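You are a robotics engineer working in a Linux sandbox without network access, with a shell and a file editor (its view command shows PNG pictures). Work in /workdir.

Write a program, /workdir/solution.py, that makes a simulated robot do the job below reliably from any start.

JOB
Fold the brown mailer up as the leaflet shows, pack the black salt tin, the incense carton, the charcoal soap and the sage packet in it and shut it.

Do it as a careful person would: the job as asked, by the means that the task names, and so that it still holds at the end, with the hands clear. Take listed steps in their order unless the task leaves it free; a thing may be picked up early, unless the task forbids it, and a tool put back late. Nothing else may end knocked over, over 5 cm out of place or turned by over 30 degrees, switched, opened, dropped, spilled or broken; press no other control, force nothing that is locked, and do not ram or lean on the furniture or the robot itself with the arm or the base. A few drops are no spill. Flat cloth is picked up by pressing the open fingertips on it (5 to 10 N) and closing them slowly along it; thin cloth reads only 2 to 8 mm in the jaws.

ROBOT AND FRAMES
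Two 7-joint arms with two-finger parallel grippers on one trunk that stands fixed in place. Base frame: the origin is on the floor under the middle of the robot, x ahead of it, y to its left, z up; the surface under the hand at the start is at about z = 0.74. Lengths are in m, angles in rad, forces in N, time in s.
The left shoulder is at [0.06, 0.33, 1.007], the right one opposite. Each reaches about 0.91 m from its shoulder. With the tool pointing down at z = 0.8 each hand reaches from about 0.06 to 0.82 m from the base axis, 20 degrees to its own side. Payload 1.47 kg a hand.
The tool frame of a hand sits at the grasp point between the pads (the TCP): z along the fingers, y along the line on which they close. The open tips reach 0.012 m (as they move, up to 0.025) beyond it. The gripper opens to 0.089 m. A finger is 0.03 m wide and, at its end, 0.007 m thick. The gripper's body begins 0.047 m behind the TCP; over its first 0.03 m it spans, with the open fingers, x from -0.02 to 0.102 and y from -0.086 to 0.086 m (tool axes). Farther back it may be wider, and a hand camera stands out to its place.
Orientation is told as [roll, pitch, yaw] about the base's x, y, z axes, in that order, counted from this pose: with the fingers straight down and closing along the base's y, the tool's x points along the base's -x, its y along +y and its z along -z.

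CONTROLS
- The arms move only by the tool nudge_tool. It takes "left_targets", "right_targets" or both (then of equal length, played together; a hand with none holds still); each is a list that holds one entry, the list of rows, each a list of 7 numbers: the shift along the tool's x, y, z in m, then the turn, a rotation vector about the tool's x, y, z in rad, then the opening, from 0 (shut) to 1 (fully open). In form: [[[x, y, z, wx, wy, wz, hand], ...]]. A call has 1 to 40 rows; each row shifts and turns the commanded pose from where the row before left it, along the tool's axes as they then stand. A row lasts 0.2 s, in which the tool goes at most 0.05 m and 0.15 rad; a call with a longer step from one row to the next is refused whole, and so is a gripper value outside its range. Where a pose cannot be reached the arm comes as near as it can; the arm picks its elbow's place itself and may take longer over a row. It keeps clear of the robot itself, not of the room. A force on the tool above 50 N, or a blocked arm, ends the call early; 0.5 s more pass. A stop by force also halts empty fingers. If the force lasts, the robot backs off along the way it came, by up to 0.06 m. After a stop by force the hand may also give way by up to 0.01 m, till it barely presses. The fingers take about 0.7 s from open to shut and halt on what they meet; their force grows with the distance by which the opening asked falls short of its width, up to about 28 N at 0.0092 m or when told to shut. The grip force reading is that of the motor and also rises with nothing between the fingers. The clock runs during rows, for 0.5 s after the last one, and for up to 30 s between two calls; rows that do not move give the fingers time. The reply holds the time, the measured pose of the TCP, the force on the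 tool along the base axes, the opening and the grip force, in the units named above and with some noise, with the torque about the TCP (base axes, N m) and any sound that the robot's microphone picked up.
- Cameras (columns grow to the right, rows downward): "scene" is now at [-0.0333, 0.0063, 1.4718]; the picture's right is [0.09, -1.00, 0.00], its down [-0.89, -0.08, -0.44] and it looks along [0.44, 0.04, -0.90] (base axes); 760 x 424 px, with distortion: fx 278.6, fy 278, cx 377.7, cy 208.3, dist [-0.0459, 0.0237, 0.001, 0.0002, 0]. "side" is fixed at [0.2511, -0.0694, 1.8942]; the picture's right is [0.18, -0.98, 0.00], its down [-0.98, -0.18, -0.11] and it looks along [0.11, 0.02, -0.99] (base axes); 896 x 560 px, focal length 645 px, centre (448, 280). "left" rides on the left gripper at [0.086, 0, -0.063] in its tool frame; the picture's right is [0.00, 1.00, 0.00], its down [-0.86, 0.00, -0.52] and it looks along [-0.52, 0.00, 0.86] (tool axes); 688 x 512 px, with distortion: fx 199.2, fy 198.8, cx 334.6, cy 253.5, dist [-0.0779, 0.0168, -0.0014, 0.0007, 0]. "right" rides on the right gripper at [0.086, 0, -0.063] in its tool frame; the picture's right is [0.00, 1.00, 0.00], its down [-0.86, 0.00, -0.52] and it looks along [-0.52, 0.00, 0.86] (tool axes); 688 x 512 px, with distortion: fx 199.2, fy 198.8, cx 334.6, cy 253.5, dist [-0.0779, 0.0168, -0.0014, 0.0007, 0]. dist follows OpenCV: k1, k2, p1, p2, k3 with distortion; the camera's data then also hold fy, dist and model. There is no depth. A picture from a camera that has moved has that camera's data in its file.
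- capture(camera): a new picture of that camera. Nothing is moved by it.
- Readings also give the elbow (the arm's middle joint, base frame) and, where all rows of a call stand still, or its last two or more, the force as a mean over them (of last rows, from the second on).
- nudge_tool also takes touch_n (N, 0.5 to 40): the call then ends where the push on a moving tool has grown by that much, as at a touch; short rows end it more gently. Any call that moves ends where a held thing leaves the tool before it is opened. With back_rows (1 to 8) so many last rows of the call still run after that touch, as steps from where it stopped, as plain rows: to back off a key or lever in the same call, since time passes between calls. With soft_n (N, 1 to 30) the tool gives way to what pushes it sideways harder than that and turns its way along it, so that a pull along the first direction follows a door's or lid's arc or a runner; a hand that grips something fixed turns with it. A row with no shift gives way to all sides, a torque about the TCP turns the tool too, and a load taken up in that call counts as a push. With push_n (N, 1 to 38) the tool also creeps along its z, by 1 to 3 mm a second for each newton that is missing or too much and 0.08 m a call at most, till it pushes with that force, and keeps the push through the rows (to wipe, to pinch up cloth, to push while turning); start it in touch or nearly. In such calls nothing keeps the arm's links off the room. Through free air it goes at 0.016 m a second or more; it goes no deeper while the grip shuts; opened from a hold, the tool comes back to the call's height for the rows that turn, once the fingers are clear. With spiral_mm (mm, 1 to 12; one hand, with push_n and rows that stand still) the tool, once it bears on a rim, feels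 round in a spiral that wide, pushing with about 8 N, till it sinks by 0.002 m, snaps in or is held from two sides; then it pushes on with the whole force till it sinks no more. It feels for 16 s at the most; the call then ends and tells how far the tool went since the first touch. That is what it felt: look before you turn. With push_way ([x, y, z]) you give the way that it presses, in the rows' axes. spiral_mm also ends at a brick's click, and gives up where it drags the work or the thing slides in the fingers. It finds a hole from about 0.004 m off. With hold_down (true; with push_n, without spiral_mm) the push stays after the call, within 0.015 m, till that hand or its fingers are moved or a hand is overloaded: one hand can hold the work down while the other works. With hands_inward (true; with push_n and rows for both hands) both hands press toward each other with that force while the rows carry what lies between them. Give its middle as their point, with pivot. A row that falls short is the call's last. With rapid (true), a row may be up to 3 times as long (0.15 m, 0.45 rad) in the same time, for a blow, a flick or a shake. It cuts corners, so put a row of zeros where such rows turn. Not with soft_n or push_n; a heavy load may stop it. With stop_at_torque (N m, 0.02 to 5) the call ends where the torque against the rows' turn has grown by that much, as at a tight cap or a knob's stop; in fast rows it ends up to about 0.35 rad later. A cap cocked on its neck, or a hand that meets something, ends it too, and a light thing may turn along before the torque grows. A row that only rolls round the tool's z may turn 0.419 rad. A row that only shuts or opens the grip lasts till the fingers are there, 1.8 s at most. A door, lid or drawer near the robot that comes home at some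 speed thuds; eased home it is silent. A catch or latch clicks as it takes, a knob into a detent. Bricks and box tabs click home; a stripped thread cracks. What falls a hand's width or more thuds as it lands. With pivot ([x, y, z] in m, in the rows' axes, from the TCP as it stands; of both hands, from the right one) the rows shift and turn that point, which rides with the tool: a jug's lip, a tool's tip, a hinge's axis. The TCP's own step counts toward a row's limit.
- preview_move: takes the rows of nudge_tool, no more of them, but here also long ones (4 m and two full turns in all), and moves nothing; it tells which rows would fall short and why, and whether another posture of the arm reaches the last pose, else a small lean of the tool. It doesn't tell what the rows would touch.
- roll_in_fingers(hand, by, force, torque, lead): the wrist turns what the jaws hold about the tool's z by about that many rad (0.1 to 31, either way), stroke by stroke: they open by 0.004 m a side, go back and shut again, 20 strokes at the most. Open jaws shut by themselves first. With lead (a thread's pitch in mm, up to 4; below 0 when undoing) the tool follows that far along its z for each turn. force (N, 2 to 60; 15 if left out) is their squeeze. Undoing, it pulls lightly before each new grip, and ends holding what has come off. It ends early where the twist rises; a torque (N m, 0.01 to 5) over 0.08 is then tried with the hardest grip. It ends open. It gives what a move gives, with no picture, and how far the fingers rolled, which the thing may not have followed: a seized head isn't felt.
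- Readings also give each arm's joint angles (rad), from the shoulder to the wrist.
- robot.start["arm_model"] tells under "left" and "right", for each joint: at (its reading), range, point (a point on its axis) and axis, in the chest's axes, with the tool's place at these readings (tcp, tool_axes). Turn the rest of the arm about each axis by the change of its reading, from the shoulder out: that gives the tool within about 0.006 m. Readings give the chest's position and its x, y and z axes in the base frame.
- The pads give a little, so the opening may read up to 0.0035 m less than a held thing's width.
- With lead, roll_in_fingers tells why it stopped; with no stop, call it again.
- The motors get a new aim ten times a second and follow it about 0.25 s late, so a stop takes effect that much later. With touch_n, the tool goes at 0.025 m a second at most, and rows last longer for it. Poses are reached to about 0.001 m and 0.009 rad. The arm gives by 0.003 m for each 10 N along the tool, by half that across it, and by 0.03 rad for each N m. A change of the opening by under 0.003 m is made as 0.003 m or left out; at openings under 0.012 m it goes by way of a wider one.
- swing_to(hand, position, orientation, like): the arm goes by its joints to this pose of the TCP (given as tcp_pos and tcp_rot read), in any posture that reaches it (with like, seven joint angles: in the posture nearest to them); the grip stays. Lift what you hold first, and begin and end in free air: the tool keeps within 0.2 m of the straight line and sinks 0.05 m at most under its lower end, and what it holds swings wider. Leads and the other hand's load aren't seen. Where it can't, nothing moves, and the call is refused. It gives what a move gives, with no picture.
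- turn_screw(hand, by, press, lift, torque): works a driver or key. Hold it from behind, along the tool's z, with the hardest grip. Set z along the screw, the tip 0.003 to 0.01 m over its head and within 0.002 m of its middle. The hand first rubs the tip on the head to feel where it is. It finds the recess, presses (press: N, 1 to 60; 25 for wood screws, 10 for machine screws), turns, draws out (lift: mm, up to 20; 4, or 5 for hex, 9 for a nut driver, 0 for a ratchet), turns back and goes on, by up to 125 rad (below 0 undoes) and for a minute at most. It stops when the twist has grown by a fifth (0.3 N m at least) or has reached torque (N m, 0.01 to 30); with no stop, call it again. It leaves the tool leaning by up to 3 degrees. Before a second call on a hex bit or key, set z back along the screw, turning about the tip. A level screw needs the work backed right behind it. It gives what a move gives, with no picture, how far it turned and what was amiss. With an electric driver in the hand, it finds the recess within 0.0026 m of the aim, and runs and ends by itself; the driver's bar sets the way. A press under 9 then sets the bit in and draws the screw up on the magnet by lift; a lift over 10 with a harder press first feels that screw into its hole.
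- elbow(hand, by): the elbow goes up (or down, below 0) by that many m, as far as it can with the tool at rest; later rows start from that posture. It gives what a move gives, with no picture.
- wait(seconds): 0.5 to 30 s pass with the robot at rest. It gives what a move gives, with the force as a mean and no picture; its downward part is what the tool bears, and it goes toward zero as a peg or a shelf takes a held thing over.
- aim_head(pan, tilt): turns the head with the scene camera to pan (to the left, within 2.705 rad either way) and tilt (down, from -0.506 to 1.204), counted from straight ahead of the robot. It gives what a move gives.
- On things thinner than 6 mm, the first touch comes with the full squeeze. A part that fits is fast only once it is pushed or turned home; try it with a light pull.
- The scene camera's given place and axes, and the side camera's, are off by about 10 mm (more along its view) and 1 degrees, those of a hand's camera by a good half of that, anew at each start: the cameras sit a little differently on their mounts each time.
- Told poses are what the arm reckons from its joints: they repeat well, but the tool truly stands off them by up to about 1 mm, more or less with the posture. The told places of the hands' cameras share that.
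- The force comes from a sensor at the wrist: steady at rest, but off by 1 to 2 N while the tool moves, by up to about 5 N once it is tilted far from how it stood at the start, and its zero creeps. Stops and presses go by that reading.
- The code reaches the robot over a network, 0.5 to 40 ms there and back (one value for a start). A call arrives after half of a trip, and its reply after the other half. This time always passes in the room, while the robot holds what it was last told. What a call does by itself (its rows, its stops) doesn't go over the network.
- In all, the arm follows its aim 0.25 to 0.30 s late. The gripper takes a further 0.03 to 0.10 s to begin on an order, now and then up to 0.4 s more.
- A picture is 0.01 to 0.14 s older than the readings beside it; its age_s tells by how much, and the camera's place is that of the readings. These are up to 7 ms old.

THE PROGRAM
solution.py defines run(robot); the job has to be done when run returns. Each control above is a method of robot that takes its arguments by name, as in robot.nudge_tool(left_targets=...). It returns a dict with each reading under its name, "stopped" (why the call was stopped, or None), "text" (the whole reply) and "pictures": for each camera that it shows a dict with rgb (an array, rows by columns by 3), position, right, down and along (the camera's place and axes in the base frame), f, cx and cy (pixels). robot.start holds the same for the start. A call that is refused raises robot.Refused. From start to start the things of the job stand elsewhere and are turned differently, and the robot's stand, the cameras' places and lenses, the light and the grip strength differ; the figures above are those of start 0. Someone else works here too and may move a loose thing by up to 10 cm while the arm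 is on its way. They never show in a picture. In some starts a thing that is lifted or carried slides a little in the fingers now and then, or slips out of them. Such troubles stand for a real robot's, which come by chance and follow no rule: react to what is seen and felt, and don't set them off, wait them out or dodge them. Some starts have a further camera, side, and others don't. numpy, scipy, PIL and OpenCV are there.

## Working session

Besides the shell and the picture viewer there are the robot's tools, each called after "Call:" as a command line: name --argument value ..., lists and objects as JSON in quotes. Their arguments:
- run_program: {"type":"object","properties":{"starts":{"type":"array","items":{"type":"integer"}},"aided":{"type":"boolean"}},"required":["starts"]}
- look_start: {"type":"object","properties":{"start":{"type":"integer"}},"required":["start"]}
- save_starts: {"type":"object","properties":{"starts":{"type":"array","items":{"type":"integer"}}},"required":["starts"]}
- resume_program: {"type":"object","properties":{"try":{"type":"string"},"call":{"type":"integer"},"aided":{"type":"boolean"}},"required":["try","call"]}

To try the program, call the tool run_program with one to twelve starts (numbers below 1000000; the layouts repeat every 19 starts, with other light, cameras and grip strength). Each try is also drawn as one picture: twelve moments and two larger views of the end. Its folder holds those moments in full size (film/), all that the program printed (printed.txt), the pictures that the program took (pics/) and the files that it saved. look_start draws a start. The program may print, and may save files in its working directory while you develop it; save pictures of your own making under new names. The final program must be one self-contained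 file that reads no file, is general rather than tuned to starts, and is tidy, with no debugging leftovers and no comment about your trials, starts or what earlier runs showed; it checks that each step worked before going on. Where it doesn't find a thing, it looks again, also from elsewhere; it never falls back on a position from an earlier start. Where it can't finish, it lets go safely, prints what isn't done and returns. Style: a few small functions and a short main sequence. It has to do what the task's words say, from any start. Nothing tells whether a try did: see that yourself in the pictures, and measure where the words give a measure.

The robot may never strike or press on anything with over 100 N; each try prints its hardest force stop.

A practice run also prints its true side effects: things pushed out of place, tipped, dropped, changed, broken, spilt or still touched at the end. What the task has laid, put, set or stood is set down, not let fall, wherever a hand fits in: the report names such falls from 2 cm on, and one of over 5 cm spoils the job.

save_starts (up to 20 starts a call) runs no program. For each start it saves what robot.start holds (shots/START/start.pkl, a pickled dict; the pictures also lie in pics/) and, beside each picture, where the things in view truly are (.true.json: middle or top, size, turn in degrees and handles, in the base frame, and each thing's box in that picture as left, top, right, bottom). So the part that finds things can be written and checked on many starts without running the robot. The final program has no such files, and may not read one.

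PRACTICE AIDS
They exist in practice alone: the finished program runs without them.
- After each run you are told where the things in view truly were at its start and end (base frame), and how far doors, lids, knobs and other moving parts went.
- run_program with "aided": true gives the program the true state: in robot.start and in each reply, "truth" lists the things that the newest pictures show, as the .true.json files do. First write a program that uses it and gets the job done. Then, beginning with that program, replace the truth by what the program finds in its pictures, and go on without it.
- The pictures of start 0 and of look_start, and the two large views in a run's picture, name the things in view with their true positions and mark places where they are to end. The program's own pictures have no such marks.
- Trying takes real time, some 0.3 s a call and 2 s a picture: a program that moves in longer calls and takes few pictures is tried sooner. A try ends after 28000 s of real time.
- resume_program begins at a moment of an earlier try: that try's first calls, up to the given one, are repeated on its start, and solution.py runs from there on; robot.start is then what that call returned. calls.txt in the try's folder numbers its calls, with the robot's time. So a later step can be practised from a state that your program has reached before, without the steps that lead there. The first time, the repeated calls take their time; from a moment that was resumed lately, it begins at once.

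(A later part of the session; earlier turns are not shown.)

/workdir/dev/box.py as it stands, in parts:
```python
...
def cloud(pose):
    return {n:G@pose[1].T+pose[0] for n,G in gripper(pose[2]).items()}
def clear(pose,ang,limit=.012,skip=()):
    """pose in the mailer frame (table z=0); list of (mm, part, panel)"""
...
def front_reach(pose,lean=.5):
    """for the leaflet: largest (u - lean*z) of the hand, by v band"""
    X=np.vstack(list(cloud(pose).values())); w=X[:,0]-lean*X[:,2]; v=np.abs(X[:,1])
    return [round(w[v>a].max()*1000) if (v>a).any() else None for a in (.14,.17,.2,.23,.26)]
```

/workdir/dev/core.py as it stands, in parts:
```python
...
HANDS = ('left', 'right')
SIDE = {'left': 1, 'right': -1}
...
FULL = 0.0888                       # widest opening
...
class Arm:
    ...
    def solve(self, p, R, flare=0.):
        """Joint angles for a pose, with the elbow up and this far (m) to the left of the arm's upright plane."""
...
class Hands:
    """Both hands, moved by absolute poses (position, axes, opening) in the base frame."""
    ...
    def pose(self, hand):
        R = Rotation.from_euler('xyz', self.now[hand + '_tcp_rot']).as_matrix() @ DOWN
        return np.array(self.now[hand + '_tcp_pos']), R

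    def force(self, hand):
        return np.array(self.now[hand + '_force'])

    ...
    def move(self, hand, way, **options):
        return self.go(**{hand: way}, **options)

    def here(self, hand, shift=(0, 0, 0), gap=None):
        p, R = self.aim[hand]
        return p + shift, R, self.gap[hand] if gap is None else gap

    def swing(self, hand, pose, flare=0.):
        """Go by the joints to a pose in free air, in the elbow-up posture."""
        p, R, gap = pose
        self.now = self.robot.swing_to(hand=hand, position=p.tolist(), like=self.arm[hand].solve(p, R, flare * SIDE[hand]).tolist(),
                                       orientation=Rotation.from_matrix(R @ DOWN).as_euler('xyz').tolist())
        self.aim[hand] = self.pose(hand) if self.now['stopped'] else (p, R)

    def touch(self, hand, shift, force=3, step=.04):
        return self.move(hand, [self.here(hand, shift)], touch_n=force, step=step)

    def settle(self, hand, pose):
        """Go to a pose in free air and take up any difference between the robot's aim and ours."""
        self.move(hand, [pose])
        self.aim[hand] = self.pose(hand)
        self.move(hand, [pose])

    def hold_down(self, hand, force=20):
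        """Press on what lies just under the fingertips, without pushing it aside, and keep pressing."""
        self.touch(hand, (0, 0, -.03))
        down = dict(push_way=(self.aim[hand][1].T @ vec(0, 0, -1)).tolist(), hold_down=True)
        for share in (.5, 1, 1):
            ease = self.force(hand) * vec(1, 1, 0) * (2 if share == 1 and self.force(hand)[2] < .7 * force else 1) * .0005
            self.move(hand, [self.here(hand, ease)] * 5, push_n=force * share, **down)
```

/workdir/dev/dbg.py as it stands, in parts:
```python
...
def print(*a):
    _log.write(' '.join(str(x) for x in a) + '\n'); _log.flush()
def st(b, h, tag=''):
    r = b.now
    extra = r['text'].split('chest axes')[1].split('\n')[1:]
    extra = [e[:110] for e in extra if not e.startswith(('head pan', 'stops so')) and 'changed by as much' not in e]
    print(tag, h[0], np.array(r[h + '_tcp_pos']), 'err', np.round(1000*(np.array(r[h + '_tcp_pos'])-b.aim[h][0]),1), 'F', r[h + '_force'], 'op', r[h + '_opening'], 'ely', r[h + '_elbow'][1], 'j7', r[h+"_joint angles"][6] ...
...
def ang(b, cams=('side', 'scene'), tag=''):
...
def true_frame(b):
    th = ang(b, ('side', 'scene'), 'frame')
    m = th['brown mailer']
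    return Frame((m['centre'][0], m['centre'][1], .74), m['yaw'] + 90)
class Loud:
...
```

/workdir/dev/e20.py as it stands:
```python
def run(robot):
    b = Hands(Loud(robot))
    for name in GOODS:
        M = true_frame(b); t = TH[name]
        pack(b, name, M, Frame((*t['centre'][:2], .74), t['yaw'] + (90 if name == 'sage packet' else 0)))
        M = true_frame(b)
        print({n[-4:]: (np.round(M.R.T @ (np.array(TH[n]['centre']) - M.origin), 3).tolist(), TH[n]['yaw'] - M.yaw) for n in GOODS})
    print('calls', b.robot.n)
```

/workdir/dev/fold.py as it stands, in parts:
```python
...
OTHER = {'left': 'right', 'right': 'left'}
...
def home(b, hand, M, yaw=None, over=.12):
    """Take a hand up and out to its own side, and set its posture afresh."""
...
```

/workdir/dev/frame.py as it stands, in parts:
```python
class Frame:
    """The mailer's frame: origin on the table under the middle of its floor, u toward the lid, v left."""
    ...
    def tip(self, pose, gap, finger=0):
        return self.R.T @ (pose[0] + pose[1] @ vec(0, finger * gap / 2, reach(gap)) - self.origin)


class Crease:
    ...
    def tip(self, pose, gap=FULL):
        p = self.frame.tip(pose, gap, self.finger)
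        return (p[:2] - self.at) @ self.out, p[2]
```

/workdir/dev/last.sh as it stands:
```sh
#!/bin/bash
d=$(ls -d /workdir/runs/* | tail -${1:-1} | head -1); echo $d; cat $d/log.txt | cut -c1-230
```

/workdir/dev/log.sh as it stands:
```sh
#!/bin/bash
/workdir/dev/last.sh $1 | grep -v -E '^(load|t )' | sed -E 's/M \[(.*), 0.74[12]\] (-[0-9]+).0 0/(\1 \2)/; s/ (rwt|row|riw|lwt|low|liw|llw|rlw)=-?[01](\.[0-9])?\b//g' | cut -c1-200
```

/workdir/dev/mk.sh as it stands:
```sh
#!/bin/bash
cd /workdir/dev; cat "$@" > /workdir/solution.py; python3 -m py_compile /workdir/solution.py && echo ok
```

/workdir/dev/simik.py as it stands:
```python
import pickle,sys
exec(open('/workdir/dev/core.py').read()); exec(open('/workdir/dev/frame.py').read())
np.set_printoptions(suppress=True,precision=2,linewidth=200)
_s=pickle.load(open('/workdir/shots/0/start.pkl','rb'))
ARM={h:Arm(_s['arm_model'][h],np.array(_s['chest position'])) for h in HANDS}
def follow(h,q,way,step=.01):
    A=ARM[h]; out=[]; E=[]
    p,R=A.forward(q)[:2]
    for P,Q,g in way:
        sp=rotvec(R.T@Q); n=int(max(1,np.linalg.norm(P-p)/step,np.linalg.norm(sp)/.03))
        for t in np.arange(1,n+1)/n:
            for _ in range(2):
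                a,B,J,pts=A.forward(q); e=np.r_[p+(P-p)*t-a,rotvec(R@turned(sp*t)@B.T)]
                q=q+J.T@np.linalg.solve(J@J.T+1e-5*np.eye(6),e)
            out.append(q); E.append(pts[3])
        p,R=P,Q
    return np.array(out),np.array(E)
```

Call:
resume_program --try "039_start9" --call 427 --aided true

```text
start 9: the program ran to its end; ended at 611 s after 75 calls; force stops 0; side effects: or soap is still touched; or cones was dropped, not set down; incense carton was let fall 15 cm into its place; picture: runs/040_start9/film.png
truly, at the start (base frame, m): brown mailer middle [0.398, 0.009, 0.741], turned -92.0 degrees; black salt tin middle [0.326, 0.359, 0.749], turned -58.0 degrees; brown mailer inside top [0.402, 0.009, 0.743], turned -92.0 degrees; incense carton middle [0.258, 0.19, 0.749], turned 6.0 degrees; charcoal soap middle [0.264, -0.26, 0.749], turned 136.0 degrees; sage packet middle [0.381, -0.389, 0.749], turned 146.0 degrees; leaflet middle [0.625, -0.392, 0.873], turned -91.0 degrees; brown mailer left outer wall middle [0.402, 0.134, 0.741], turned to -0.0 degrees (shut 90.0, open 0.0); brown mailer left back ear middle [0.489, 0.121, 0.741], turned to 0.0 degrees (shut 90.0, open 0.0); brown mailer left wall top middle [0.404, 0.169, 0.741], turned to 0.0 degrees (shut 90.0, open 0.0); brown mailer left inner wall middle [0.405, 0.203, 0.741], turned to 0.0 degrees (shut 90.0, open 0.0); brown mailer right lid wing middle [0.569, -0.103, 0.741], turned to 0.0 degrees (shut 90.0, open 0.0); brown mailer right back ear middle [0.48, -0.109, 0.741], turned to 0.0 degrees (shut 90.0, open 0.0); brown mailer left front ear middle [0.315, 0.127, 0.741], turned to -0.0 degrees (shut 90.0, open 0.0); brown mailer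 back wall middle [0.486, 0.006, 0.741], turned to -0.0 degrees (shut 90.0, open 0.0); brown mailer left lid wing middle [0.576, 0.108, 0.741], turned to 0.0 degrees (shut 90.0, open 0.0)
truly, at the end (base frame, m): brown mailer middle [0.438, 0.054, 0.741], turned -92.0 degrees; black salt tin middle [0.329, 0.366, 0.75], turned -65.0 degrees; brown mailer inside top [0.442, 0.054, 0.743], turned -92.0 degrees; incense carton middle [0.366, 0.361, 0.758], turned -88.0 degrees; charcoal soap middle [0.399, -0.205, 0.948], turned 138.0 degrees; sage packet middle [0.436, 0.06, 0.752], turned -92.0 degrees; brown mailer left lid wing middle [0.497, 0.158, 0.86], turned to -0.8 degrees (shut 90.0, open 0.0); brown mailer right lid wing middle [0.491, -0.053, 0.86], turned to -1.1 degrees (shut 90.0, open 0.0); brown mailer left wall top middle [0.44, 0.144, 0.804], turned to 93.0 degrees (shut 90.0, open 0.0); brown mailer right wall top middle [0.435, -0.036, 0.805], turned to 88.8 degrees (shut 90.0, open 0.0); brown mailer left outer wall middle [0.44, 0.148, 0.773], turned to 89.6 degrees (shut 90.0, open 0.0); brown mailer right outer wall middle [0.435, -0.039, 0.773], turned to 89.6 degrees (shut 90.0, open 0.0); brown mailer right front ear middle [0.404, -0.035, 0.771], turned to 89.5 degrees (shut 90.0, open 0.0); brown mailer left inner wall middle [0.44, 0.141, 0.773], turned to 86.3 degrees (shut 90.0, open 0.0); brown mailer left back ear middle [0.472, 0.143, 0.772], turned to 89.5 degrees (shut 90.0, open 0.0); brown mailer right back ear middle [0.467, -0.037, 0.772], turned to 89.5 degrees (shut 90.0, open 0.0)
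truly, parts that move: brown mailer left outer wall turns from 90 (shut) to 0 (open) degrees: -0 at the start, -0 to 90.4 on the way, 89.6 at the end; brown mailer left back ear turns from 90 (shut) to 0 (open) degrees: 0 at the start, 0 to 89.5 on the way, 89.5 at the end; brown mailer left wall top turns from 90 (shut) to 0 (open) degrees: 0 at the start, 0 to 97.9 on the way, 93 at the end; brown mailer left inner wall turns from 90 (shut) to 0 (open) degrees: 0 at the start, 0 to 108.2 on the way, 86.3 at the end; brown mailer right lid wing turns from 90 (shut) to 0 (open) degrees: 0 at the start, -1.2 to 0 on the way, -1.1 at the end; brown mailer right back ear turns from 90 (shut) to 0 (open) degrees: 0 at the start, 0 to 90 on the way, 89.5 at the end; brown mailer left front ear turns from 90 (shut) to 0 (open) degrees: -0 at the start, -0 to -0 on the way, -0 at the end; brown mailer back wall turns from 90 (shut) to 0 (open) degrees: -0 at the start, -0 to 89.8 on the way, 89.8 at the end
```

```bash
cd /workdir; dev/log.sh | grep -v ^frame
```

```text
/workdir/runs/040_start9
6.6 r [ 0.3823 -0.3875  0.7689] err [0.4 0.1 0.2] F [-0.1, -0.6, 0.0] op 0.0713 ely -0.338 j7 -0.963
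5.9 r [ 0.3824 -0.3873  0.8686] err [ 0.5  0.3 -0.1] F [-0.1, -0.3, -0.2] op 0.0713 ely -0.324 j7 -1.042
[-0.0026 -0.0003  0.0108] r [0.3929 0.0068 0.7687] err [0. 0. 0.] F [-0.3, -0.3, 0.3] op 0.0713 ely -0.232 j7 -2.162
{'cket': ([-0.003, -0.001, 0.012], -89.0), 'rton': ([-0.185, 0.176, 0.009], 8.0), 'soap': ([-0.164, -0.274, 0.009], 138.0), ' tin': ([-0.123, 0.347, 0.009], -56.0)}
7.1 l [0.2595 0.191  0.7739] err [-0.6  0.8 -0.6] F [0.0, 0.7, -0.5] op 0.0356 ely 0.3452 j7 0.583
6.9 l [0.2598 0.1906 0.8742] err [-0.3  0.4 -0.3] F [0.4, 0.4, -0.4] op 0.0356 ely 0.401 j7 0.63
[-0.0121  0.01    0.0256] l [0.423  0.0186 0.7898] err [0. 0. 0.] F [0.2, 0.7, -0.7] op 0.0356 ely 0.216 j7 -2.525
{'cket': ([-0.002, -0.0, 0.012], -90.0), 'rton': ([-0.028, 0.214, 0.205], -140.0), 'soap': ([-0.162, -0.321, 0.009], 138.0), ' tin': ([-0.122, 0.3, 0.009], -56.0)}
18.4 r [ 0.2628 -0.2581  0.7743] err [ 0.3  0.4 -0. ] F [0.2, -0.4, -0.4] op 0.0379 ely -0.383 j7 -1.703
18.8 r [ 0.2618 -0.2585  0.8743] err [-0.7  0.  -0. ] F [-0.2, -0.6, -0.4] op 0.0379 ely -0.4521 j7 -1.772
[-0.0111 -0.0067  0.0295] r [0.4234 0.0486 0.7936] err [0. 0. 0.] F [0.0, -0.6, -0.6] op 0.0379 ely -0.203 j7 -2.244
{'cket': ([-0.003, 0.006, 0.012], -90.0), 'rton': ([-0.029, 0.214, 0.205], -140.0), 'soap': ([-0.03, -0.26, 0.208], 140.0), ' tin': ([-0.123, 0.301, 0.009], -56.0)}
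  #61 nudge: heard: thud
0.0 l [0.3272 0.3575 0.773 ] err [ 0.1  0.2 -0.2] F [-1.1, 0.0, 2.0] op 0.0476 ely 0.3299 j7 -0.932
0.2 l [0.327  0.3568 0.8728] err [-0.1 -0.5 -0.4] F [0.0, 0.3, -0.7] op 0.0456 ely 0.329 j7 -0.99
[-0.01    0.0002  0.0232] l [0.426  0.0547 0.786 ] err [0. 0. 0.] F [-0.4, 0.9, 0.5] op 0.0456 ely 0.2559 j7 -2.428
{'cket': ([-0.002, 0.006, 0.012], -90.0), 'rton': ([-0.083, 0.304, 0.018], -86.0), 'soap': ([-0.03, -0.259, 0.208], 140.0), ' tin': ([-0.12, 0.308, 0.01], -63.0)}
calls 75
```

```bash
cd /workdir/dev
cat > pack.py <<'EOF'


GOODS = {   # hand, width in the jaws, place in the box, how far in front of its middle it is held, lean of the hand
    'incense carton': ('left', .036, (.016, .031), .012, -8),
    'charcoal soap': ('right', .038, (.018, -.031), .012, -9),
    'sage packet': ('right', .072, (-.031, 0), 0, 0),
    'black salt tin': ('left', .049, (.016, 0), 0, -15)}
GRIP = .011     # height of the fingertips over a thing's foot


def pick(b, name, T):
    hand, width, _, ahead, lean = GOODS[name]
    s = SIDE[hand]
    T = Frame(T.origin, s * (30 + (s * T.yaw - 30) % 180))
    at = lambda z, gap: T.pose((-ahead, 0, z), 0, (lean, 0), gap)
    wide = min(width + .03, FULL)
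    b.swing(hand, at(.2, wide))
    b.settle(hand, at(.05, wide))
    b.move(hand, [at(GRIP, wide)], step=.015)
    b.move(hand, [at(GRIP, width + .004)] + [at(GRIP, width - .003)] * 5); st(b, hand, b.now[hand + '_gripper_force'])
    b.move(hand, [at(.11, width - .003)], step=.02); st(b, hand, b.now[hand + '_gripper_force'])
    return T.yaw


def put(b, name, M, yaw):
    hand, width, (u, v), ahead, lean = GOODS[name]
    s, gap = SIDE[hand], b.gap[hand]
    at = lambda z, gap=gap: M.pose((u - ahead, v, z), 0, (lean, 0), gap)
    b.move(hand, [M.pose((-.04, s * .24, .11), y, (0, 0), gap) for y in (yaw - M.yaw, (yaw + s * 30) / 2, s * 30)] + [M.pose((-.025, s * .08, .1), 0, (lean, 0), gap), at(.09)], step=.03)
    b.move(hand, [at(GRIP + .011)], step=.02)
    b.touch(hand, (0, 0, -.008), 2, step=.002); st(b, hand, M.tip(b.pose(hand), width))
    b.move(hand, [b.here(hand, gap=width + .005)] * 4)
    b.move(hand, [at(.035, width + .005), at(.09, width + .005)], step=.01)


def spread(b, hand, M):
    at = lambda z, gap: M.pose((.016, 0, z), 0, (-14, 0), gap)
    b.move(hand, [at(.05, 0)] * 4)
    b.move(hand, [at(.013, g) for g in (0, *np.arange(.004, .063, .004), .062, .062, .062, .055)] + [at(.09, .05)], step=.01)


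def pack(b, name, M, T):
    hand = GOODS[name][0]
    put(b, name, M, pick(b, name, T))
    if name == 'charcoal soap':
        spread(b, hand, M)
    b.move(hand, [M.pose((-.03, 0, .11), 0, (-8, 0), b.gap[hand])])
    home(b, hand, M, SIDE[hand] * 40)
EOF
./mk.sh core.py dbg.py frame.py fold.py pack.py e20.py
```

```text
ok
```

Call:
resume_program --try "039_start9" --call 427 --aided true

```text
start 9: the program ran to its end; ended at 610 s after 74 calls; force stops 0; side effects: none; picture: runs/041_start9/film.png
truly, at the start (base frame, m): brown mailer middle [0.398, 0.009, 0.741], turned -92.0 degrees; black salt tin middle [0.326, 0.359, 0.749], turned -58.0 degrees; brown mailer inside top [0.402, 0.009, 0.743], turned -92.0 degrees; incense carton middle [0.258, 0.19, 0.749], turned 6.0 degrees; charcoal soap middle [0.264, -0.26, 0.749], turned 136.0 degrees; sage packet middle [0.381, -0.389, 0.749], turned 146.0 degrees; leaflet middle [0.625, -0.392, 0.873], turned -91.0 degrees; brown mailer left outer wall middle [0.402, 0.134, 0.741], turned to -0.0 degrees (shut 90.0, open 0.0); brown mailer left back ear middle [0.489, 0.121, 0.741], turned to 0.0 degrees (shut 90.0, open 0.0); brown mailer left wall top middle [0.404, 0.169, 0.741], turned to 0.0 degrees (shut 90.0, open 0.0); brown mailer left inner wall middle [0.405, 0.203, 0.741], turned to 0.0 degrees (shut 90.0, open 0.0); brown mailer right lid wing middle [0.569, -0.103, 0.741], turned to 0.0 degrees (shut 90.0, open 0.0); brown mailer right back ear middle [0.48, -0.109, 0.741], turned to 0.0 degrees (shut 90.0, open 0.0); brown mailer left front ear middle [0.315, 0.127, 0.741], turned to -0.0 degrees (shut 90.0, open 0.0); brown mailer back wall middle [0.486, 0.006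, 0.741], turned to -0.0 degrees (shut 90.0, open 0.0); brown mailer left lid wing middle [0.576, 0.108, 0.741], turned to 0.0 degrees (shut 90.0, open 0.0)
truly, at the end (base frame, m): brown mailer middle [0.397, 0.007, 0.741], turned -91.0 degrees; black salt tin middle [0.413, 0.007, 0.752], turned 179.0 degrees; brown mailer inside top [0.401, 0.007, 0.743], turned -91.0 degrees; incense carton middle [0.413, 0.064, 0.752], turned 179.0 degrees; charcoal soap middle [0.415, -0.049, 0.752], turned 179.0 degrees; sage packet middle [0.366, 0.007, 0.752], turned -91.0 degrees; brown mailer right lid wing middle [0.452, -0.099, 0.86], turned to -1.1 degrees (shut 90.0, open 0.0); brown mailer left lid wing middle [0.456, 0.111, 0.86], turned to -0.8 degrees (shut 90.0, open 0.0); brown mailer right wall top middle [0.395, -0.083, 0.805], turned to 88.8 degrees (shut 90.0, open 0.0); brown mailer left wall top middle [0.399, 0.098, 0.804], turned to 93.0 degrees (shut 90.0, open 0.0); brown mailer right outer wall middle [0.395, -0.086, 0.773], turned to 89.6 degrees (shut 90.0, open 0.0); brown mailer left outer wall middle [0.4, 0.101, 0.773], turned to 89.6 degrees (shut 90.0, open 0.0); brown mailer right inner wall middle [0.396, -0.079, 0.774], turned to 90.6 degrees (shut 90.0, open 0.0); brown mailer left inner wall middle [0.399, 0.094, 0.773], turned to 86.3 degrees (shut 90.0, open 0.0); brown mailer right back ear middle [0.427, -0.083, 0.772], turned to 89.5 degrees (shut 90.0, open 0.0); brown mailer left back ear middle [0.431, 0.097, 0.772], turned to 89.5 degrees (shut 90.0, open 0.0)
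truly, parts that move: brown mailer left outer wall turns from 90 (shut) to 0 (open) degrees: -0 at the start, -0 to 89.6 on the way, 89.6 at the end; brown mailer left back ear turns from 90 (shut) to 0 (open) degrees: 0 at the start, 0 to 89.5 on the way, 89.5 at the end; brown mailer left wall top turns from 90 (shut) to 0 (open) degrees: 0 at the start, 0 to 93 on the way, 93 at the end; brown mailer left inner wall turns from 90 (shut) to 0 (open) degrees: 0 at the start, 0 to 86.3 on the way, 86.3 at the end; brown mailer right lid wing turns from 90 (shut) to 0 (open) degrees: 0 at the start, -1.1 to 0 on the way, -1.1 at the end; brown mailer right back ear turns from 90 (shut) to 0 (open) degrees: 0 at the start, 0 to 89.5 on the way, 89.5 at the end; brown mailer left front ear turns from 90 (shut) to 0 (open) degrees: -0 at the start, -0 to -0 on the way, -0 at the end; brown mailer back wall turns from 90 (shut) to 0 (open) degrees: -0 at the start, -0 to 89.8 on the way, 89.8 at the end
```

```bash
cd /workdir; dev/log.sh | cut -c1-170 | sed -E 's/(^frame \([^)]*\)).*/\1/'
```

```text
/workdir/runs/041_start9
frame (0.397, 0.007 -91)
8.3 l [0.2733 0.1915 0.7749] err [-0.  -0.1 -0.4] F [0.0, 0.4, 0.0] op 0.0356 ely 0.3359 j7 0.503
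8.2 l [0.273  0.1916 0.8744] err [-0.3 -0.   0.1] F [-0.2, 0.2, -0.2] op 0.0356 ely 0.3859 j7 0.567
[0.0029 0.0301 0.0141] l [0.3971 0.0371 0.7782] err [-1.  -0.9 -0.1] F [-0.1, 0.6, -0.7] op 0.0356 ely 0.2278 j7 -2.416
frame (0.397, 0.007 -91)
{'rton': ([0.014, 0.03, 0.012], 180.0), 'soap': ([-0.128, -0.269, 0.009], 137.0), 'cket': ([-0.009, -0.396, 0.009], 147.0), ' tin': ([-0.077, 0.351, 0.009], -57.0)}
frame (0.397, 0.007 -91)
18.2 r [ 0.2538 -0.2485  0.7761] err [1.2 0.5 1. ] F [-0.1, -0.1, -0.1] op 0.0379 ely -0.4309 j7 -1.332
17.9 r [ 0.2522 -0.2494  0.8755] err [-0.4 -0.4  1.4] F [-0.4, -0.7, -0.6] op 0.0379 ely -0.523 j7 -1.459
[ 0.0053 -0.03    0.0177] r [ 0.3978 -0.0231  0.7815] err [-0.8  0.9  3.4] F [0.1, -0.5, -0.6] op 0.0379 ely -0.21 j7 -2.429
frame (0.397, 0.007 -91)
{'rton': ([0.015, 0.057, 0.012], 180.0), 'soap': ([0.018, -0.056, 0.012], 180.0), 'cket': ([-0.009, -0.396, 0.009], 147.0), ' tin': ([-0.077, 0.351, 0.009], -57.0)}
frame (0.397, 0.007 -91)
6.2 r [ 0.3817 -0.3887  0.7696] err [ 0.7  0.3 -0.2] F [0.2, -0.7, -0.4] op 0.0713 ely -0.339 j7 -1.166
6.5 r [ 0.3817 -0.3896  0.8677] err [ 0.7 -0.6 -1.1] F [0.1, -0.9, -0.3] op 0.0713 ely -0.3269 j7 -1.15
[-0.0316  0.0002  0.0221] r [0.3654 0.0076 0.7801] err [0. 0. 0.] F [0.4, -0.3, 0.7] op 0.0713 ely -0.244 j7 -2.232
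frame (0.397, 0.007 -91)
{'rton': ([0.015, 0.057, 0.012], 180.0), 'soap': ([0.019, -0.056, 0.012], 180.0), 'cket': ([-0.031, -0.001, 0.012], -90.0), ' tin': ([-0.077, 0.351, 0.009], -57.0)}
frame (0.397, 0.007 -91)
18.3 l [0.3298 0.3536 0.7736] err [ 0.6 -0.3  0.1] F [0.0, 0.1, -0.6] op 0.0484 ely 0.3291 j7 -0.668
18.0 l [0.3293 0.3538 0.8729] err [ 0.1 -0.1  0.4] F [-0.1, -0.2, -0.9] op 0.0484 ely 0.334 j7 -0.808
[ 0.0149 -0.0011  0.0161] l [0.4059 0.0059 0.7781] err [-1.1 -0.9  1.6] F [0.1, 0.7, -1.5] op 0.0484 ely 0.242 j7 -1.873
frame (0.397, 0.007 -91)
{'rton': ([0.015, 0.057, 0.012], 180.0), 'soap': ([0.019, -0.056, 0.012], 180.0), 'cket': ([-0.031, -0.001, 0.012], -90.0), ' tin': ([0.016, 0.0, 0.012], 180.0)}
calls 74
```

```bash
cd /workdir/dev
cat > shut.py <<'EOF'


def wing_pose(M, s, deg, z=.122):
    a = np.radians(deg)
    r = np.interp(deg, (0, 60), (.04, .036))
    return M.pose((.0563 - r * np.sin(a), s * (.082 + r * np.cos(a)), z), s * np.interp(deg, (0, 90), (25, 5)),
                  (np.interp(deg, (0, 130), (0, -22)), s * np.interp(deg, (0, 70), (12, 0))))


def fold_wing(b, hand, M, last=150):
    s = SIDE[hand]
    at = lambda deg, z=.122: wing_pose(M, s, deg, z)
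    b.move(hand, [at(-40, .2)])
    b.settle(hand, at(-40))
    for a, e in ((-40, 0), (0, 40), (40, 80), (80, 110), (110, 130), (130, 140), (140, last)):
        b.move(hand, [at(t) for t in np.linspace(a, e, 6)] + [at(e)] * (12 if e >= 130 else 0), step=.012); ang(b, ('left', 'right', 'side'), '%s %s' % (e, b.force(hand)))
        if e >= 130:
            b.move(hand, [at(t) for t in np.linspace(e, 45, 10)], step=.012); ang(b, ('left', 'right', 'side'), 'free')
            if e < last: b.move(hand, [at(t) for t in np.linspace(45, e, 10)], step=.012)
    b.move(hand, [at(45, .2)])
    home(b, hand, M, s * 40)


def hold_wall(b, hand, M, force=35):
    at = lambda z: M.pose((-.02, SIDE[hand] * .09, z), SIDE[hand] * 5)
    b.move(hand, [at(.12)])
    b.settle(hand, at(.08))
    b.hold_down(hand, force)
EOF
cat > ../tmp/c1.py <<'EOF'
exec(open('/workdir/dev/simik.py').read()); from box import *
exec(open('/workdir/dev/shut.py').read())
M=Frame((0,0,0),0)
A=dict(fw=90,bw=90,l=1,tf=11,lfe=90,lbe=90,rfe=90,rbe=90,low=90,lwt=90,liw=90,row=90,rwt=90,riw=90)
from scipy.spatial import cKDTree as T
H=np.vstack(list(cloud(M.pose((-.02,-.09,.066),-5)).values()))
for d in (-40,-10,20,50,80,110,130,140):
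    P=wing_pose(M,1,d); X=np.vstack(list(cloud(P).values()))
    print(d,clear(P,dict(A,llw=max(0,d+15)),.012,skip=('base','lfe','lbe','rfe','rbe')),'hand',round(T(H).query(X)[0].min(),3),front_reach(P))
W=Frame((.397,.007,.74),0)
for h in HANDS:
    s=SIDE[h]; p,R,_=W.pose((-.03,s*.26,.2),s*40); q=ARM[h].solve(p,R)
    Q,E=follow(h,q,[wing_pose(W,s,-40,.2)]+[wing_pose(W,s,d) for d in range(-40,151,10)])
    print(h,Q.min(0),Q.max(0))
EOF
./py ../tmp/c1.py
```

```text
-40 knuck+/llw=5 fing+/llw=6 fing-/llw=12 hand 0.107 [32, 22, -67, None, None]
-10 fing+/llw=0 fing-/llw=0 knuck-/llw=2 knuck+/llw=4 hand 0.114 [14, 6, -48, None, None]
20 fing+/llw=0 fing-/llw=0 knuck-/llw=0 knuck-/tf=2 body/tf=3 knuck+/llw=5 knuck-/l=10 hand 0.112 [-16, -24, -143, None, None]
50 body/tf=0 fing+/llw=0 fing-/llw=0 knuck-/llw=0 knuck-/tf=0 knuck+/llw=6 knuck-/l=10 hand 0.098 [-49, None, None, None, None]
80 fing-/llw=0 knuck-/llw=1 body/tf=4 bbox/tf=7 fing+/llw=7 knuck+/llw=9 hand 0.075 [-72, None, None, None, None]
110 fing-/llw=0 fing+/llw=2 knuck-/llw=5 bbox/tf=6 knuck+/llw=7 hand 0.056 [None, None, None, None, None]
130 fing+/llw=0 fing-/llw=0 bbox/tf=7 knuck-/llw=7 knuck+/llw=8 hand 0.045 [None, None, None, None, None]
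140 fing+/llw=0 fing-/llw=0 bbox/tf=6 knuck-/llw=7 knuck+/llw=8 body/tf=9 fing-/l=9 fing+/l=10 hand 0.041 [None, None, None, None, None]
left [ 0.21 -0.51  0.    2.15 -0.48  0.47 -2.52] [ 0.42  0.05  0.32  2.54  0.29  1.12 -1.95]
right [ 0.26 -0.5   0.    2.13 -0.51  0.49 -2.49] [ 0.46  0.06  0.29  2.52  0.28  1.12 -1.91]
```

```bash
cd /workdir/dev; python3 - <<'EOF'
s=open('shut.py').read()
s=s.replace("z=.122","z=.13").replace("(.04, .036)","(.044, .04)").replace("s * np.interp(deg, (0, 90), (25, 5))","s * np.interp(deg, (30, 100), (35, 5))")
s=s.replace("(np.interp(deg, (0, 130), (0, -22)), s * np.interp(deg, (0, 70), (12, 0)))","(np.interp(deg, (10, 130), (0, -22)), s * np.interp(deg, (40, 100), (18, 0)))")
open('shut.py','w').write(s)
EOF
./py ../tmp/c1.py
cat > e21.py <<'EOF'
def run(robot):
    b = Hands(Loud(robot))
    for h in HANDS:
        hold_wall(b, OTHER[h], true_frame(b))
        fold_wing(b, h, true_frame(b), 148)
        home(b, OTHER[h], true_frame(b), -SIDE[h] * 40)
        print('calls', b.robot.n)
EOF
./mk.sh core.py dbg.py frame.py fold.py shut.py e21.py
sed -i 's/| cut -c1-200/| sed -E "s#  ?([lr][bf]e|[lr](ow|wt|iw)|bw|fw)=(8[6-9]|9[0-3])(\\.[0-9])?##g" | cut -c1-200/' log.sh; cat log.sh
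```

```text
-40 fing+/llw=9 cam/tf=11 hand 0.109 [32, 28, 5, -69, None]
-10 fing+/llw=0 fing-/llw=0 hand 0.116 [11, 11, -5, -75, -134]
20 fing+/llw=0 fing-/llw=0 hand 0.111 [-15, -15, -32, -111, None]
50 fing+/llw=0 fing-/llw=0 knuck-/tf=7 body/tf=9 knuck-/llw=12 hand 0.105 [-44, -53, -123, None, None]
80 fing-/llw=0 fing+/llw=7 knuck-/llw=10 hand 0.083 [-80, None, None, None, None]
110 fing-/llw=0 fing+/llw=2 hand 0.055 [None, None, None, None, None]
130 fing+/llw=0 fing-/llw=0 hand 0.043 [None, None, None, None, None]
140 fing+/llw=0 fing-/llw=0 fing-/l=11 fing+/l=12 hand 0.038 [None, None, None, None, None]
left [ 0.21 -0.51 -0.02  2.18 -0.44  0.49 -2.53] [ 0.4   0.03  0.42  2.58  0.45  1.12 -1.98]
right [ 0.25 -0.5  -0.03  2.17 -0.47  0.51 -2.49] [ 0.43  0.04  0.38  2.56  0.44  1.12 -1.93]
ok
#!/bin/bash
/workdir/dev/last.sh $1 | grep -v -E '^(load|t )' | sed -E 's/M \[(.*), 0.74[12]\] (-[0-9]+).0 0/(\1 \2)/; s/ (rwt|row|riw|lwt|low|liw|llw|rlw)=-?[01](\.[0-9])?\b//g' | sed -E "s#  ?([lr][bf]e|[lr](ow|wt|iw)|bw|fw)=(8[6-9]|9[0-3])(\.[0-9])?##g" | cut -c1-200
```

Call:
resume_program --try "041_start9" --call 501 --aided true

```text
start 9: the program crashed; ended at 631 s after 27 calls; force stops 1, the hardest at 56 N; side effects: order box flap is still touched; picture: runs/042_start9/film.png
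truly, at the start (base frame, m): brown mailer middle [0.398, 0.009, 0.741], turned -92.0 degrees; black salt tin middle [0.326, 0.359, 0.749], turned -58.0 degrees; brown mailer inside top [0.402, 0.009, 0.743], turned -92.0 degrees; incense carton middle [0.258, 0.19, 0.749], turned 6.0 degrees; charcoal soap middle [0.264, -0.26, 0.749], turned 136.0 degrees; sage packet middle [0.381, -0.389, 0.749], turned 146.0 degrees; leaflet middle [0.625, -0.392, 0.873], turned -91.0 degrees; brown mailer left outer wall middle [0.402, 0.134, 0.741], turned to -0.0 degrees (shut 90.0, open 0.0); brown mailer left back ear middle [0.489, 0.121, 0.741], turned to 0.0 degrees (shut 90.0, open 0.0); brown mailer left wall top middle [0.404, 0.169, 0.741], turned to 0.0 degrees (shut 90.0, open 0.0); brown mailer left inner wall middle [0.405, 0.203, 0.741], turned to 0.0 degrees (shut 90.0, open 0.0); brown mailer right lid wing middle [0.569, -0.103, 0.741], turned to 0.0 degrees (shut 90.0, open 0.0); brown mailer right back ear middle [0.48, -0.109, 0.741], turned to 0.0 degrees (shut 90.0, open 0.0); brown mailer left front ear middle [0.315, 0.127, 0.741], turned to -0.0 degrees (shut 90.0, open 0.0); brown mailer back wall middle [0.486, 0.006, 0.741], turned to -0.0 degrees (shut 90.0, open 0.0); brown mailer left lid wing middle [0.576, 0.108, 0.741], turned to 0.0 degrees (shut 90.0, open 0.0)
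truly, at the end (base frame, m): brown mailer middle [0.381, -0.011, 0.741], turned -83.0 degrees; black salt tin middle [0.4, -0.005, 0.753], turned -174.0 degrees; brown mailer inside top [0.385, -0.01, 0.743], turned -83.0 degrees; incense carton middle [0.389, 0.048, 0.752], turned -173.0 degrees; charcoal soap middle [0.406, -0.064, 0.752], turned -172.0 degrees; sage packet middle [0.349, -0.016, 0.752], turned -83.0 degrees; brown mailer right wall top middle [0.392, -0.1, 0.804], turned to 93.2 degrees (shut 90.0, open 0.0); brown mailer left lid wing middle [0.407, 0.095, 0.859], turned to 31.8 degrees (shut 90.0, open 0.0); brown mailer right inner wall middle [0.392, -0.096, 0.773], turned to 86.2 degrees (shut 90.0, open 0.0); brown mailer right outer wall middle [0.393, -0.103, 0.773], turned to 89.6 degrees (shut 90.0, open 0.0); brown mailer right lid wing middle [0.446, -0.108, 0.86], turned to -1.1 degrees (shut 90.0, open 0.0); brown mailer front wall middle [0.325, -0.018, 0.773], turned to 90.6 degrees (shut 90.0, open 0.0); brown mailer tuck flap middle [0.422, -0.005, 0.941], turned to 11.3 degrees (shut 90.0, open 0.0); brown mailer lid middle [0.432, -0.004, 0.859], turned to 2.7 degrees (shut 90.0, open 0.0); brown mailer back wall middle [0.436, -0.004, 0.773], turned to 90.9 degrees (shut 90.0, open 0.0); brown mailer left wall top middle [0.369, 0.079, 0.804], turned to 93.0 degrees (shut 90.0, open 0.0)
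truly, parts that move: brown mailer left outer wall turns from 90 (shut) to 0 (open) degrees: -0 at the start, -0 to 89.6 on the way, 89.6 at the end; brown mailer left back ear turns from 90 (shut) to 0 (open) degrees: 0 at the start, 0 to 89.5 on the way, 89.5 at the end; brown mailer left wall top turns from 90 (shut) to 0 (open) degrees: 0 at the start, 0 to 93 on the way, 93 at the end; brown mailer left inner wall turns from 90 (shut) to 0 (open) degrees: 0 at the start, 0 to 86.3 on the way, 86.3 at the end; brown mailer right lid wing turns from 90 (shut) to 0 (open) degrees: 0 at the start, -1.1 to 0 on the way, -1.1 at the end; brown mailer right back ear turns from 90 (shut) to 0 (open) degrees: 0 at the start, 0 to 90.1 on the way, 90 at the end; brown mailer left front ear turns from 90 (shut) to 0 (open) degrees: -0 at the start, -0 to -0 on the way, -0 at the end; brown mailer back wall turns from 90 (shut) to 0 (open) degrees: -0 at the start, -0 to 90.9 on the way, 90.9 at the end
Traceback (most recent call last):
  File "solution.py", line 463, in run
    fold_wing(b, h, true_frame(b), 148)
    ~~~~~~~~~^^^^^^^^^^^^^^^^^^^^^^^^^^
  File "solution.py", line 446, in fold_wing
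    b.move(hand, [at(t) for t in np.linspace(a, e, 6)] + [at(e)] * (12 if e >= 130 else 0), step=.012); ang(b, ('left', 'right', 'side'), '%s %s' % (e, b.force(hand)))
    ~~~~~~^^^^^^^^^^^^^^^^^^^^^^^^^^^^^^^^^^^^^^^^^^^^^^^^^^^^^^^^^^^^^^^^^^^^^^^^^^^^^^^^^^^^^^^^^^^^
  File "solution.py", line 118, in move
    return self.go(**{hand: way}, **options)
           ~~~~~~~^^^^^^^^^^^^^^^^^^^^^^^^^^
  File "solution.py", line 196, in _loud_go
    if r and 'limit' in self.now['stopped']: raise RuntimeError(self.now['stopped'])
                                             ^^^^^^^^^^^^^^^^^^^^^^^^^^^^^^^^^^^^^^^
RuntimeError: stopped in row 5 (left hand): the force on the tool passed its limit at 56 N (the readings are from after the stop); the commanded pose is now the measured one
```

```bash
cd /workdir; dev/log.sh
```

```text
/workdir/runs/042_start9
frame (0.397, 0.007 -91)
frame (0.398, 0.007 -91) l=1 rwt=94 tf=10.2
0 [ 1.2  2.  -0.3] (0.398, 0.007 -91) llw=8 l=7.4 rwt=94
40 [ 2.7  3.2 -1.6] (0.397, 0.008 -91) llw=42 l=11.8 rwt=94
80 [ 9.1 28.1 18.4] M [0.396, 0.007, 0.748] -90.0 4 llw=64 l=12.4 rwt=94.3 tf=12.7
  #27 nudge: stopped in row 5 (left hand): the force on the tool passed its limit at 56 N (the readings are from after the stop); the commanded pose is now the measured one
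```

```bash
cd /workdir/dev
python3 - <<'EOF'
s=open('shut.py').read()
s=s.replace("z=.13)","z=.126)").replace("np.interp(deg, (0, 60), (.044, .04))","np.interp(deg, (0, 20, 55, 90, 120), (.047, .047, .032, .030, .036))")
s=s.replace("((-40, 0), (0, 40), (40, 80), (80, 110),","((-40, 0), (0, 20), (20, 40), (40, 55), (55, 70), (70, 90), (90, 110),")
s=s.replace("if e >= 130 else 0), step=.012);","if e >= 130 else 0), step=.012, touch_n=14) and 1 / 0;")
open('shut.py','w').write(s)
EOF
./py ../tmp/c1.py | head -8;  ./mk.sh core.py dbg.py frame.py fold.py shut.py e21.py
```

```text
-40 fing+/llw=10 knuck+/llw=10 cam/tf=11 hand 0.111 [36, 34, 10, -62, None]
-10 fing+/llw=0 fing-/llw=0 knuck-/llw=11 knuck+/llw=12 hand 0.119 [14, 14, 0, -68, -120]
20 fing+/llw=0 fing-/llw=0 knuck-/llw=11 hand 0.114 [-14, -14, -28, -103, -159]
50 fing+/llw=0 fing-/llw=0 knuck-/tf=2 body/tf=4 knuck-/llw=6 knuck+/llw=10 hand 0.1 [-37, -47, -140, None, None]
80 fing-/llw=0 knuck-/llw=3 fing+/llw=5 body/tf=6 knuck-/tf=7 knuck+/llw=12 hand 0.083 [-69, None, None, None, None]
110 fing-/llw=0 fing+/llw=1 knuck-/llw=7 knuck+/llw=8 bbox/tf=9 hand 0.057 [None, None, None, None, None]
130 fing+/llw=0 fing-/llw=0 knuck+/llw=10 knuck-/llw=10 bbox/tf=11 hand 0.045 [None, None, None, None, None]
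140 fing+/llw=0 fing-/llw=0 fing-/l=8 bbox/tf=9 fing+/l=9 knuck+/llw=10 knuck-/llw=10 body/tf=11 hand 0.041 [None, None, None, None, None]
ok
```

Call:
resume_program --try "041_start9" --call 501 --aided true

```text
start 9: the program crashed; ended at 632 s after 31 calls; force stops 0; side effects: order box flap is still touched; order box left dust is still touched; order box right roll is still touched; picture: runs/043_start9/film.png
truly, at the start (base frame, m): brown mailer middle [0.398, 0.009, 0.741], turned -92.0 degrees; black salt tin middle [0.326, 0.359, 0.749], turned -58.0 degrees; brown mailer inside top [0.402, 0.009, 0.743], turned -92.0 degrees; incense carton middle [0.258, 0.19, 0.749], turned 6.0 degrees; charcoal soap middle [0.264, -0.26, 0.749], turned 136.0 degrees; sage packet middle [0.381, -0.389, 0.749], turned 146.0 degrees; leaflet middle [0.625, -0.392, 0.873], turned -91.0 degrees; brown mailer left outer wall middle [0.402, 0.134, 0.741], turned to -0.0 degrees (shut 90.0, open 0.0); brown mailer left back ear middle [0.489, 0.121, 0.741], turned to 0.0 degrees (shut 90.0, open 0.0); brown mailer left wall top middle [0.404, 0.169, 0.741], turned to 0.0 degrees (shut 90.0, open 0.0); brown mailer left inner wall middle [0.405, 0.203, 0.741], turned to 0.0 degrees (shut 90.0, open 0.0); brown mailer right lid wing middle [0.569, -0.103, 0.741], turned to 0.0 degrees (shut 90.0, open 0.0); brown mailer right back ear middle [0.48, -0.109, 0.741], turned to 0.0 degrees (shut 90.0, open 0.0); brown mailer left front ear middle [0.315, 0.127, 0.741], turned to -0.0 degrees (shut 90.0, open 0.0); brown mailer back wall middle [0.486, 0.006, 0.741], turned to -0.0 degrees (shut 90.0, open 0.0); brown mailer left lid wing middle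 [0.576, 0.108, 0.741], turned to 0.0 degrees (shut 90.0, open 0.0)
truly, at the end (base frame, m): brown mailer middle [0.397, 0.007, 0.744], turned -91.0 degrees; black salt tin middle [0.413, 0.007, 0.755], turned 180.0 degrees; brown mailer inside top [0.401, 0.007, 0.745], turned -91.0 degrees; incense carton middle [0.412, 0.064, 0.756], turned 179.0 degrees; charcoal soap middle [0.414, -0.049, 0.753], turned 179.0 degrees; sage packet middle [0.365, 0.006, 0.755], turned -91.0 degrees; brown mailer right wall top middle [0.395, -0.084, 0.804], turned to 94.2 degrees (shut 90.0, open 0.0); brown mailer left lid wing middle [0.423, 0.094, 0.86], turned to 68.7 degrees (shut 90.0, open 0.0); brown mailer right front ear middle [0.364, -0.083, 0.771], turned to 90.0 degrees (shut 90.0, open 0.0); brown mailer right outer wall middle [0.395, -0.087, 0.773], turned to 90.4 degrees (shut 90.0, open 0.0); brown mailer right inner wall middle [0.395, -0.08, 0.773], turned to 86.1 degrees (shut 90.0, open 0.0); brown mailer right lid wing middle [0.441, -0.102, 0.859], turned to -1.1 degrees (shut 90.0, open 0.0); brown mailer left wall top middle [0.399, 0.096, 0.809], turned to 93.0 degrees (shut 90.0, open 0.0); brown mailer front wall middle [0.341, 0.007, 0.775], turned to 90.6 degrees (shut 90.0, open 0.0); brown mailer lid middle [0.443, 0.003, 0.861], turned to 8.5 degrees (shut 90.0, open 0.0); brown mailer tuck flap middle [0.424, 0.002, 0.941], turned to 11.0 degrees (shut 90.0, open 0.0)
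truly, parts that move: brown mailer left outer wall turns from 90 (shut) to 0 (open) degrees: -0 at the start, -0 to 89.6 on the way, 89.6 at the end; brown mailer left back ear turns from 90 (shut) to 0 (open) degrees: 0 at the start, 0 to 89.5 on the way, 89.5 at the end; brown mailer left wall top turns from 90 (shut) to 0 (open) degrees: 0 at the start, 0 to 93 on the way, 93 at the end; brown mailer left inner wall turns from 90 (shut) to 0 (open) degrees: 0 at the start, 0 to 86.3 on the way, 86.3 at the end; brown mailer right lid wing turns from 90 (shut) to 0 (open) degrees: 0 at the start, -1.1 to 0 on the way, -1.1 at the end; brown mailer right back ear turns from 90 (shut) to 0 (open) degrees: 0 at the start, 0 to 90.1 on the way, 90 at the end; brown mailer left front ear turns from 90 (shut) to 0 (open) degrees: -0 at the start, -0 to -0 on the way, -0 at the end; brown mailer back wall turns from 90 (shut) to 0 (open) degrees: -0 at the start, -0 to 90.8 on the way, 90.8 at the end
Traceback (most recent call last):
  File "solution.py", line 463, in run
    fold_wing(b, h, true_frame(b), 148)
    ~~~~~~~~~^^^^^^^^^^^^^^^^^^^^^^^^^^
  File "solution.py", line 446, in fold_wing
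    b.move(hand, [at(t) for t in np.linspace(a, e, 6)] + [at(e)] * (12 if e >= 130 else 0), step=.012, touch_n=14) and 1 / 0; ang(b, ('left', 'right', 'side'), '%s %s' % (e, b.force(hand)))
                                                                                                                       ~~^~~
ZeroDivisionError: division by zero
```

```bash
cd /workdir; dev/log.sh
```

```text
/workdir/runs/043_start9
frame (0.397, 0.007 -91)
frame (0.397, 0.007 -91) l=1 rwt=94 tf=10.2
0 [ 1.3  1.5 -0.6] (0.397, 0.007 -91) llw=8.4 l=7.5 rwt=94
20 [ 2.   3.1 -1.4] (0.397, 0.008 -91) llw=21.9 l=10.9 rwt=94
40 [ 1.6  4.7 -0.5] (0.397, 0.007 -91) llw=48.2 l=9.5 rwt=94
55 [0.3 7.4 2.9] M [0.397, 0.007, 0.742] -91.0 1 llw=70.5 l=8.6 rwt=94.1 tf=11.4
```

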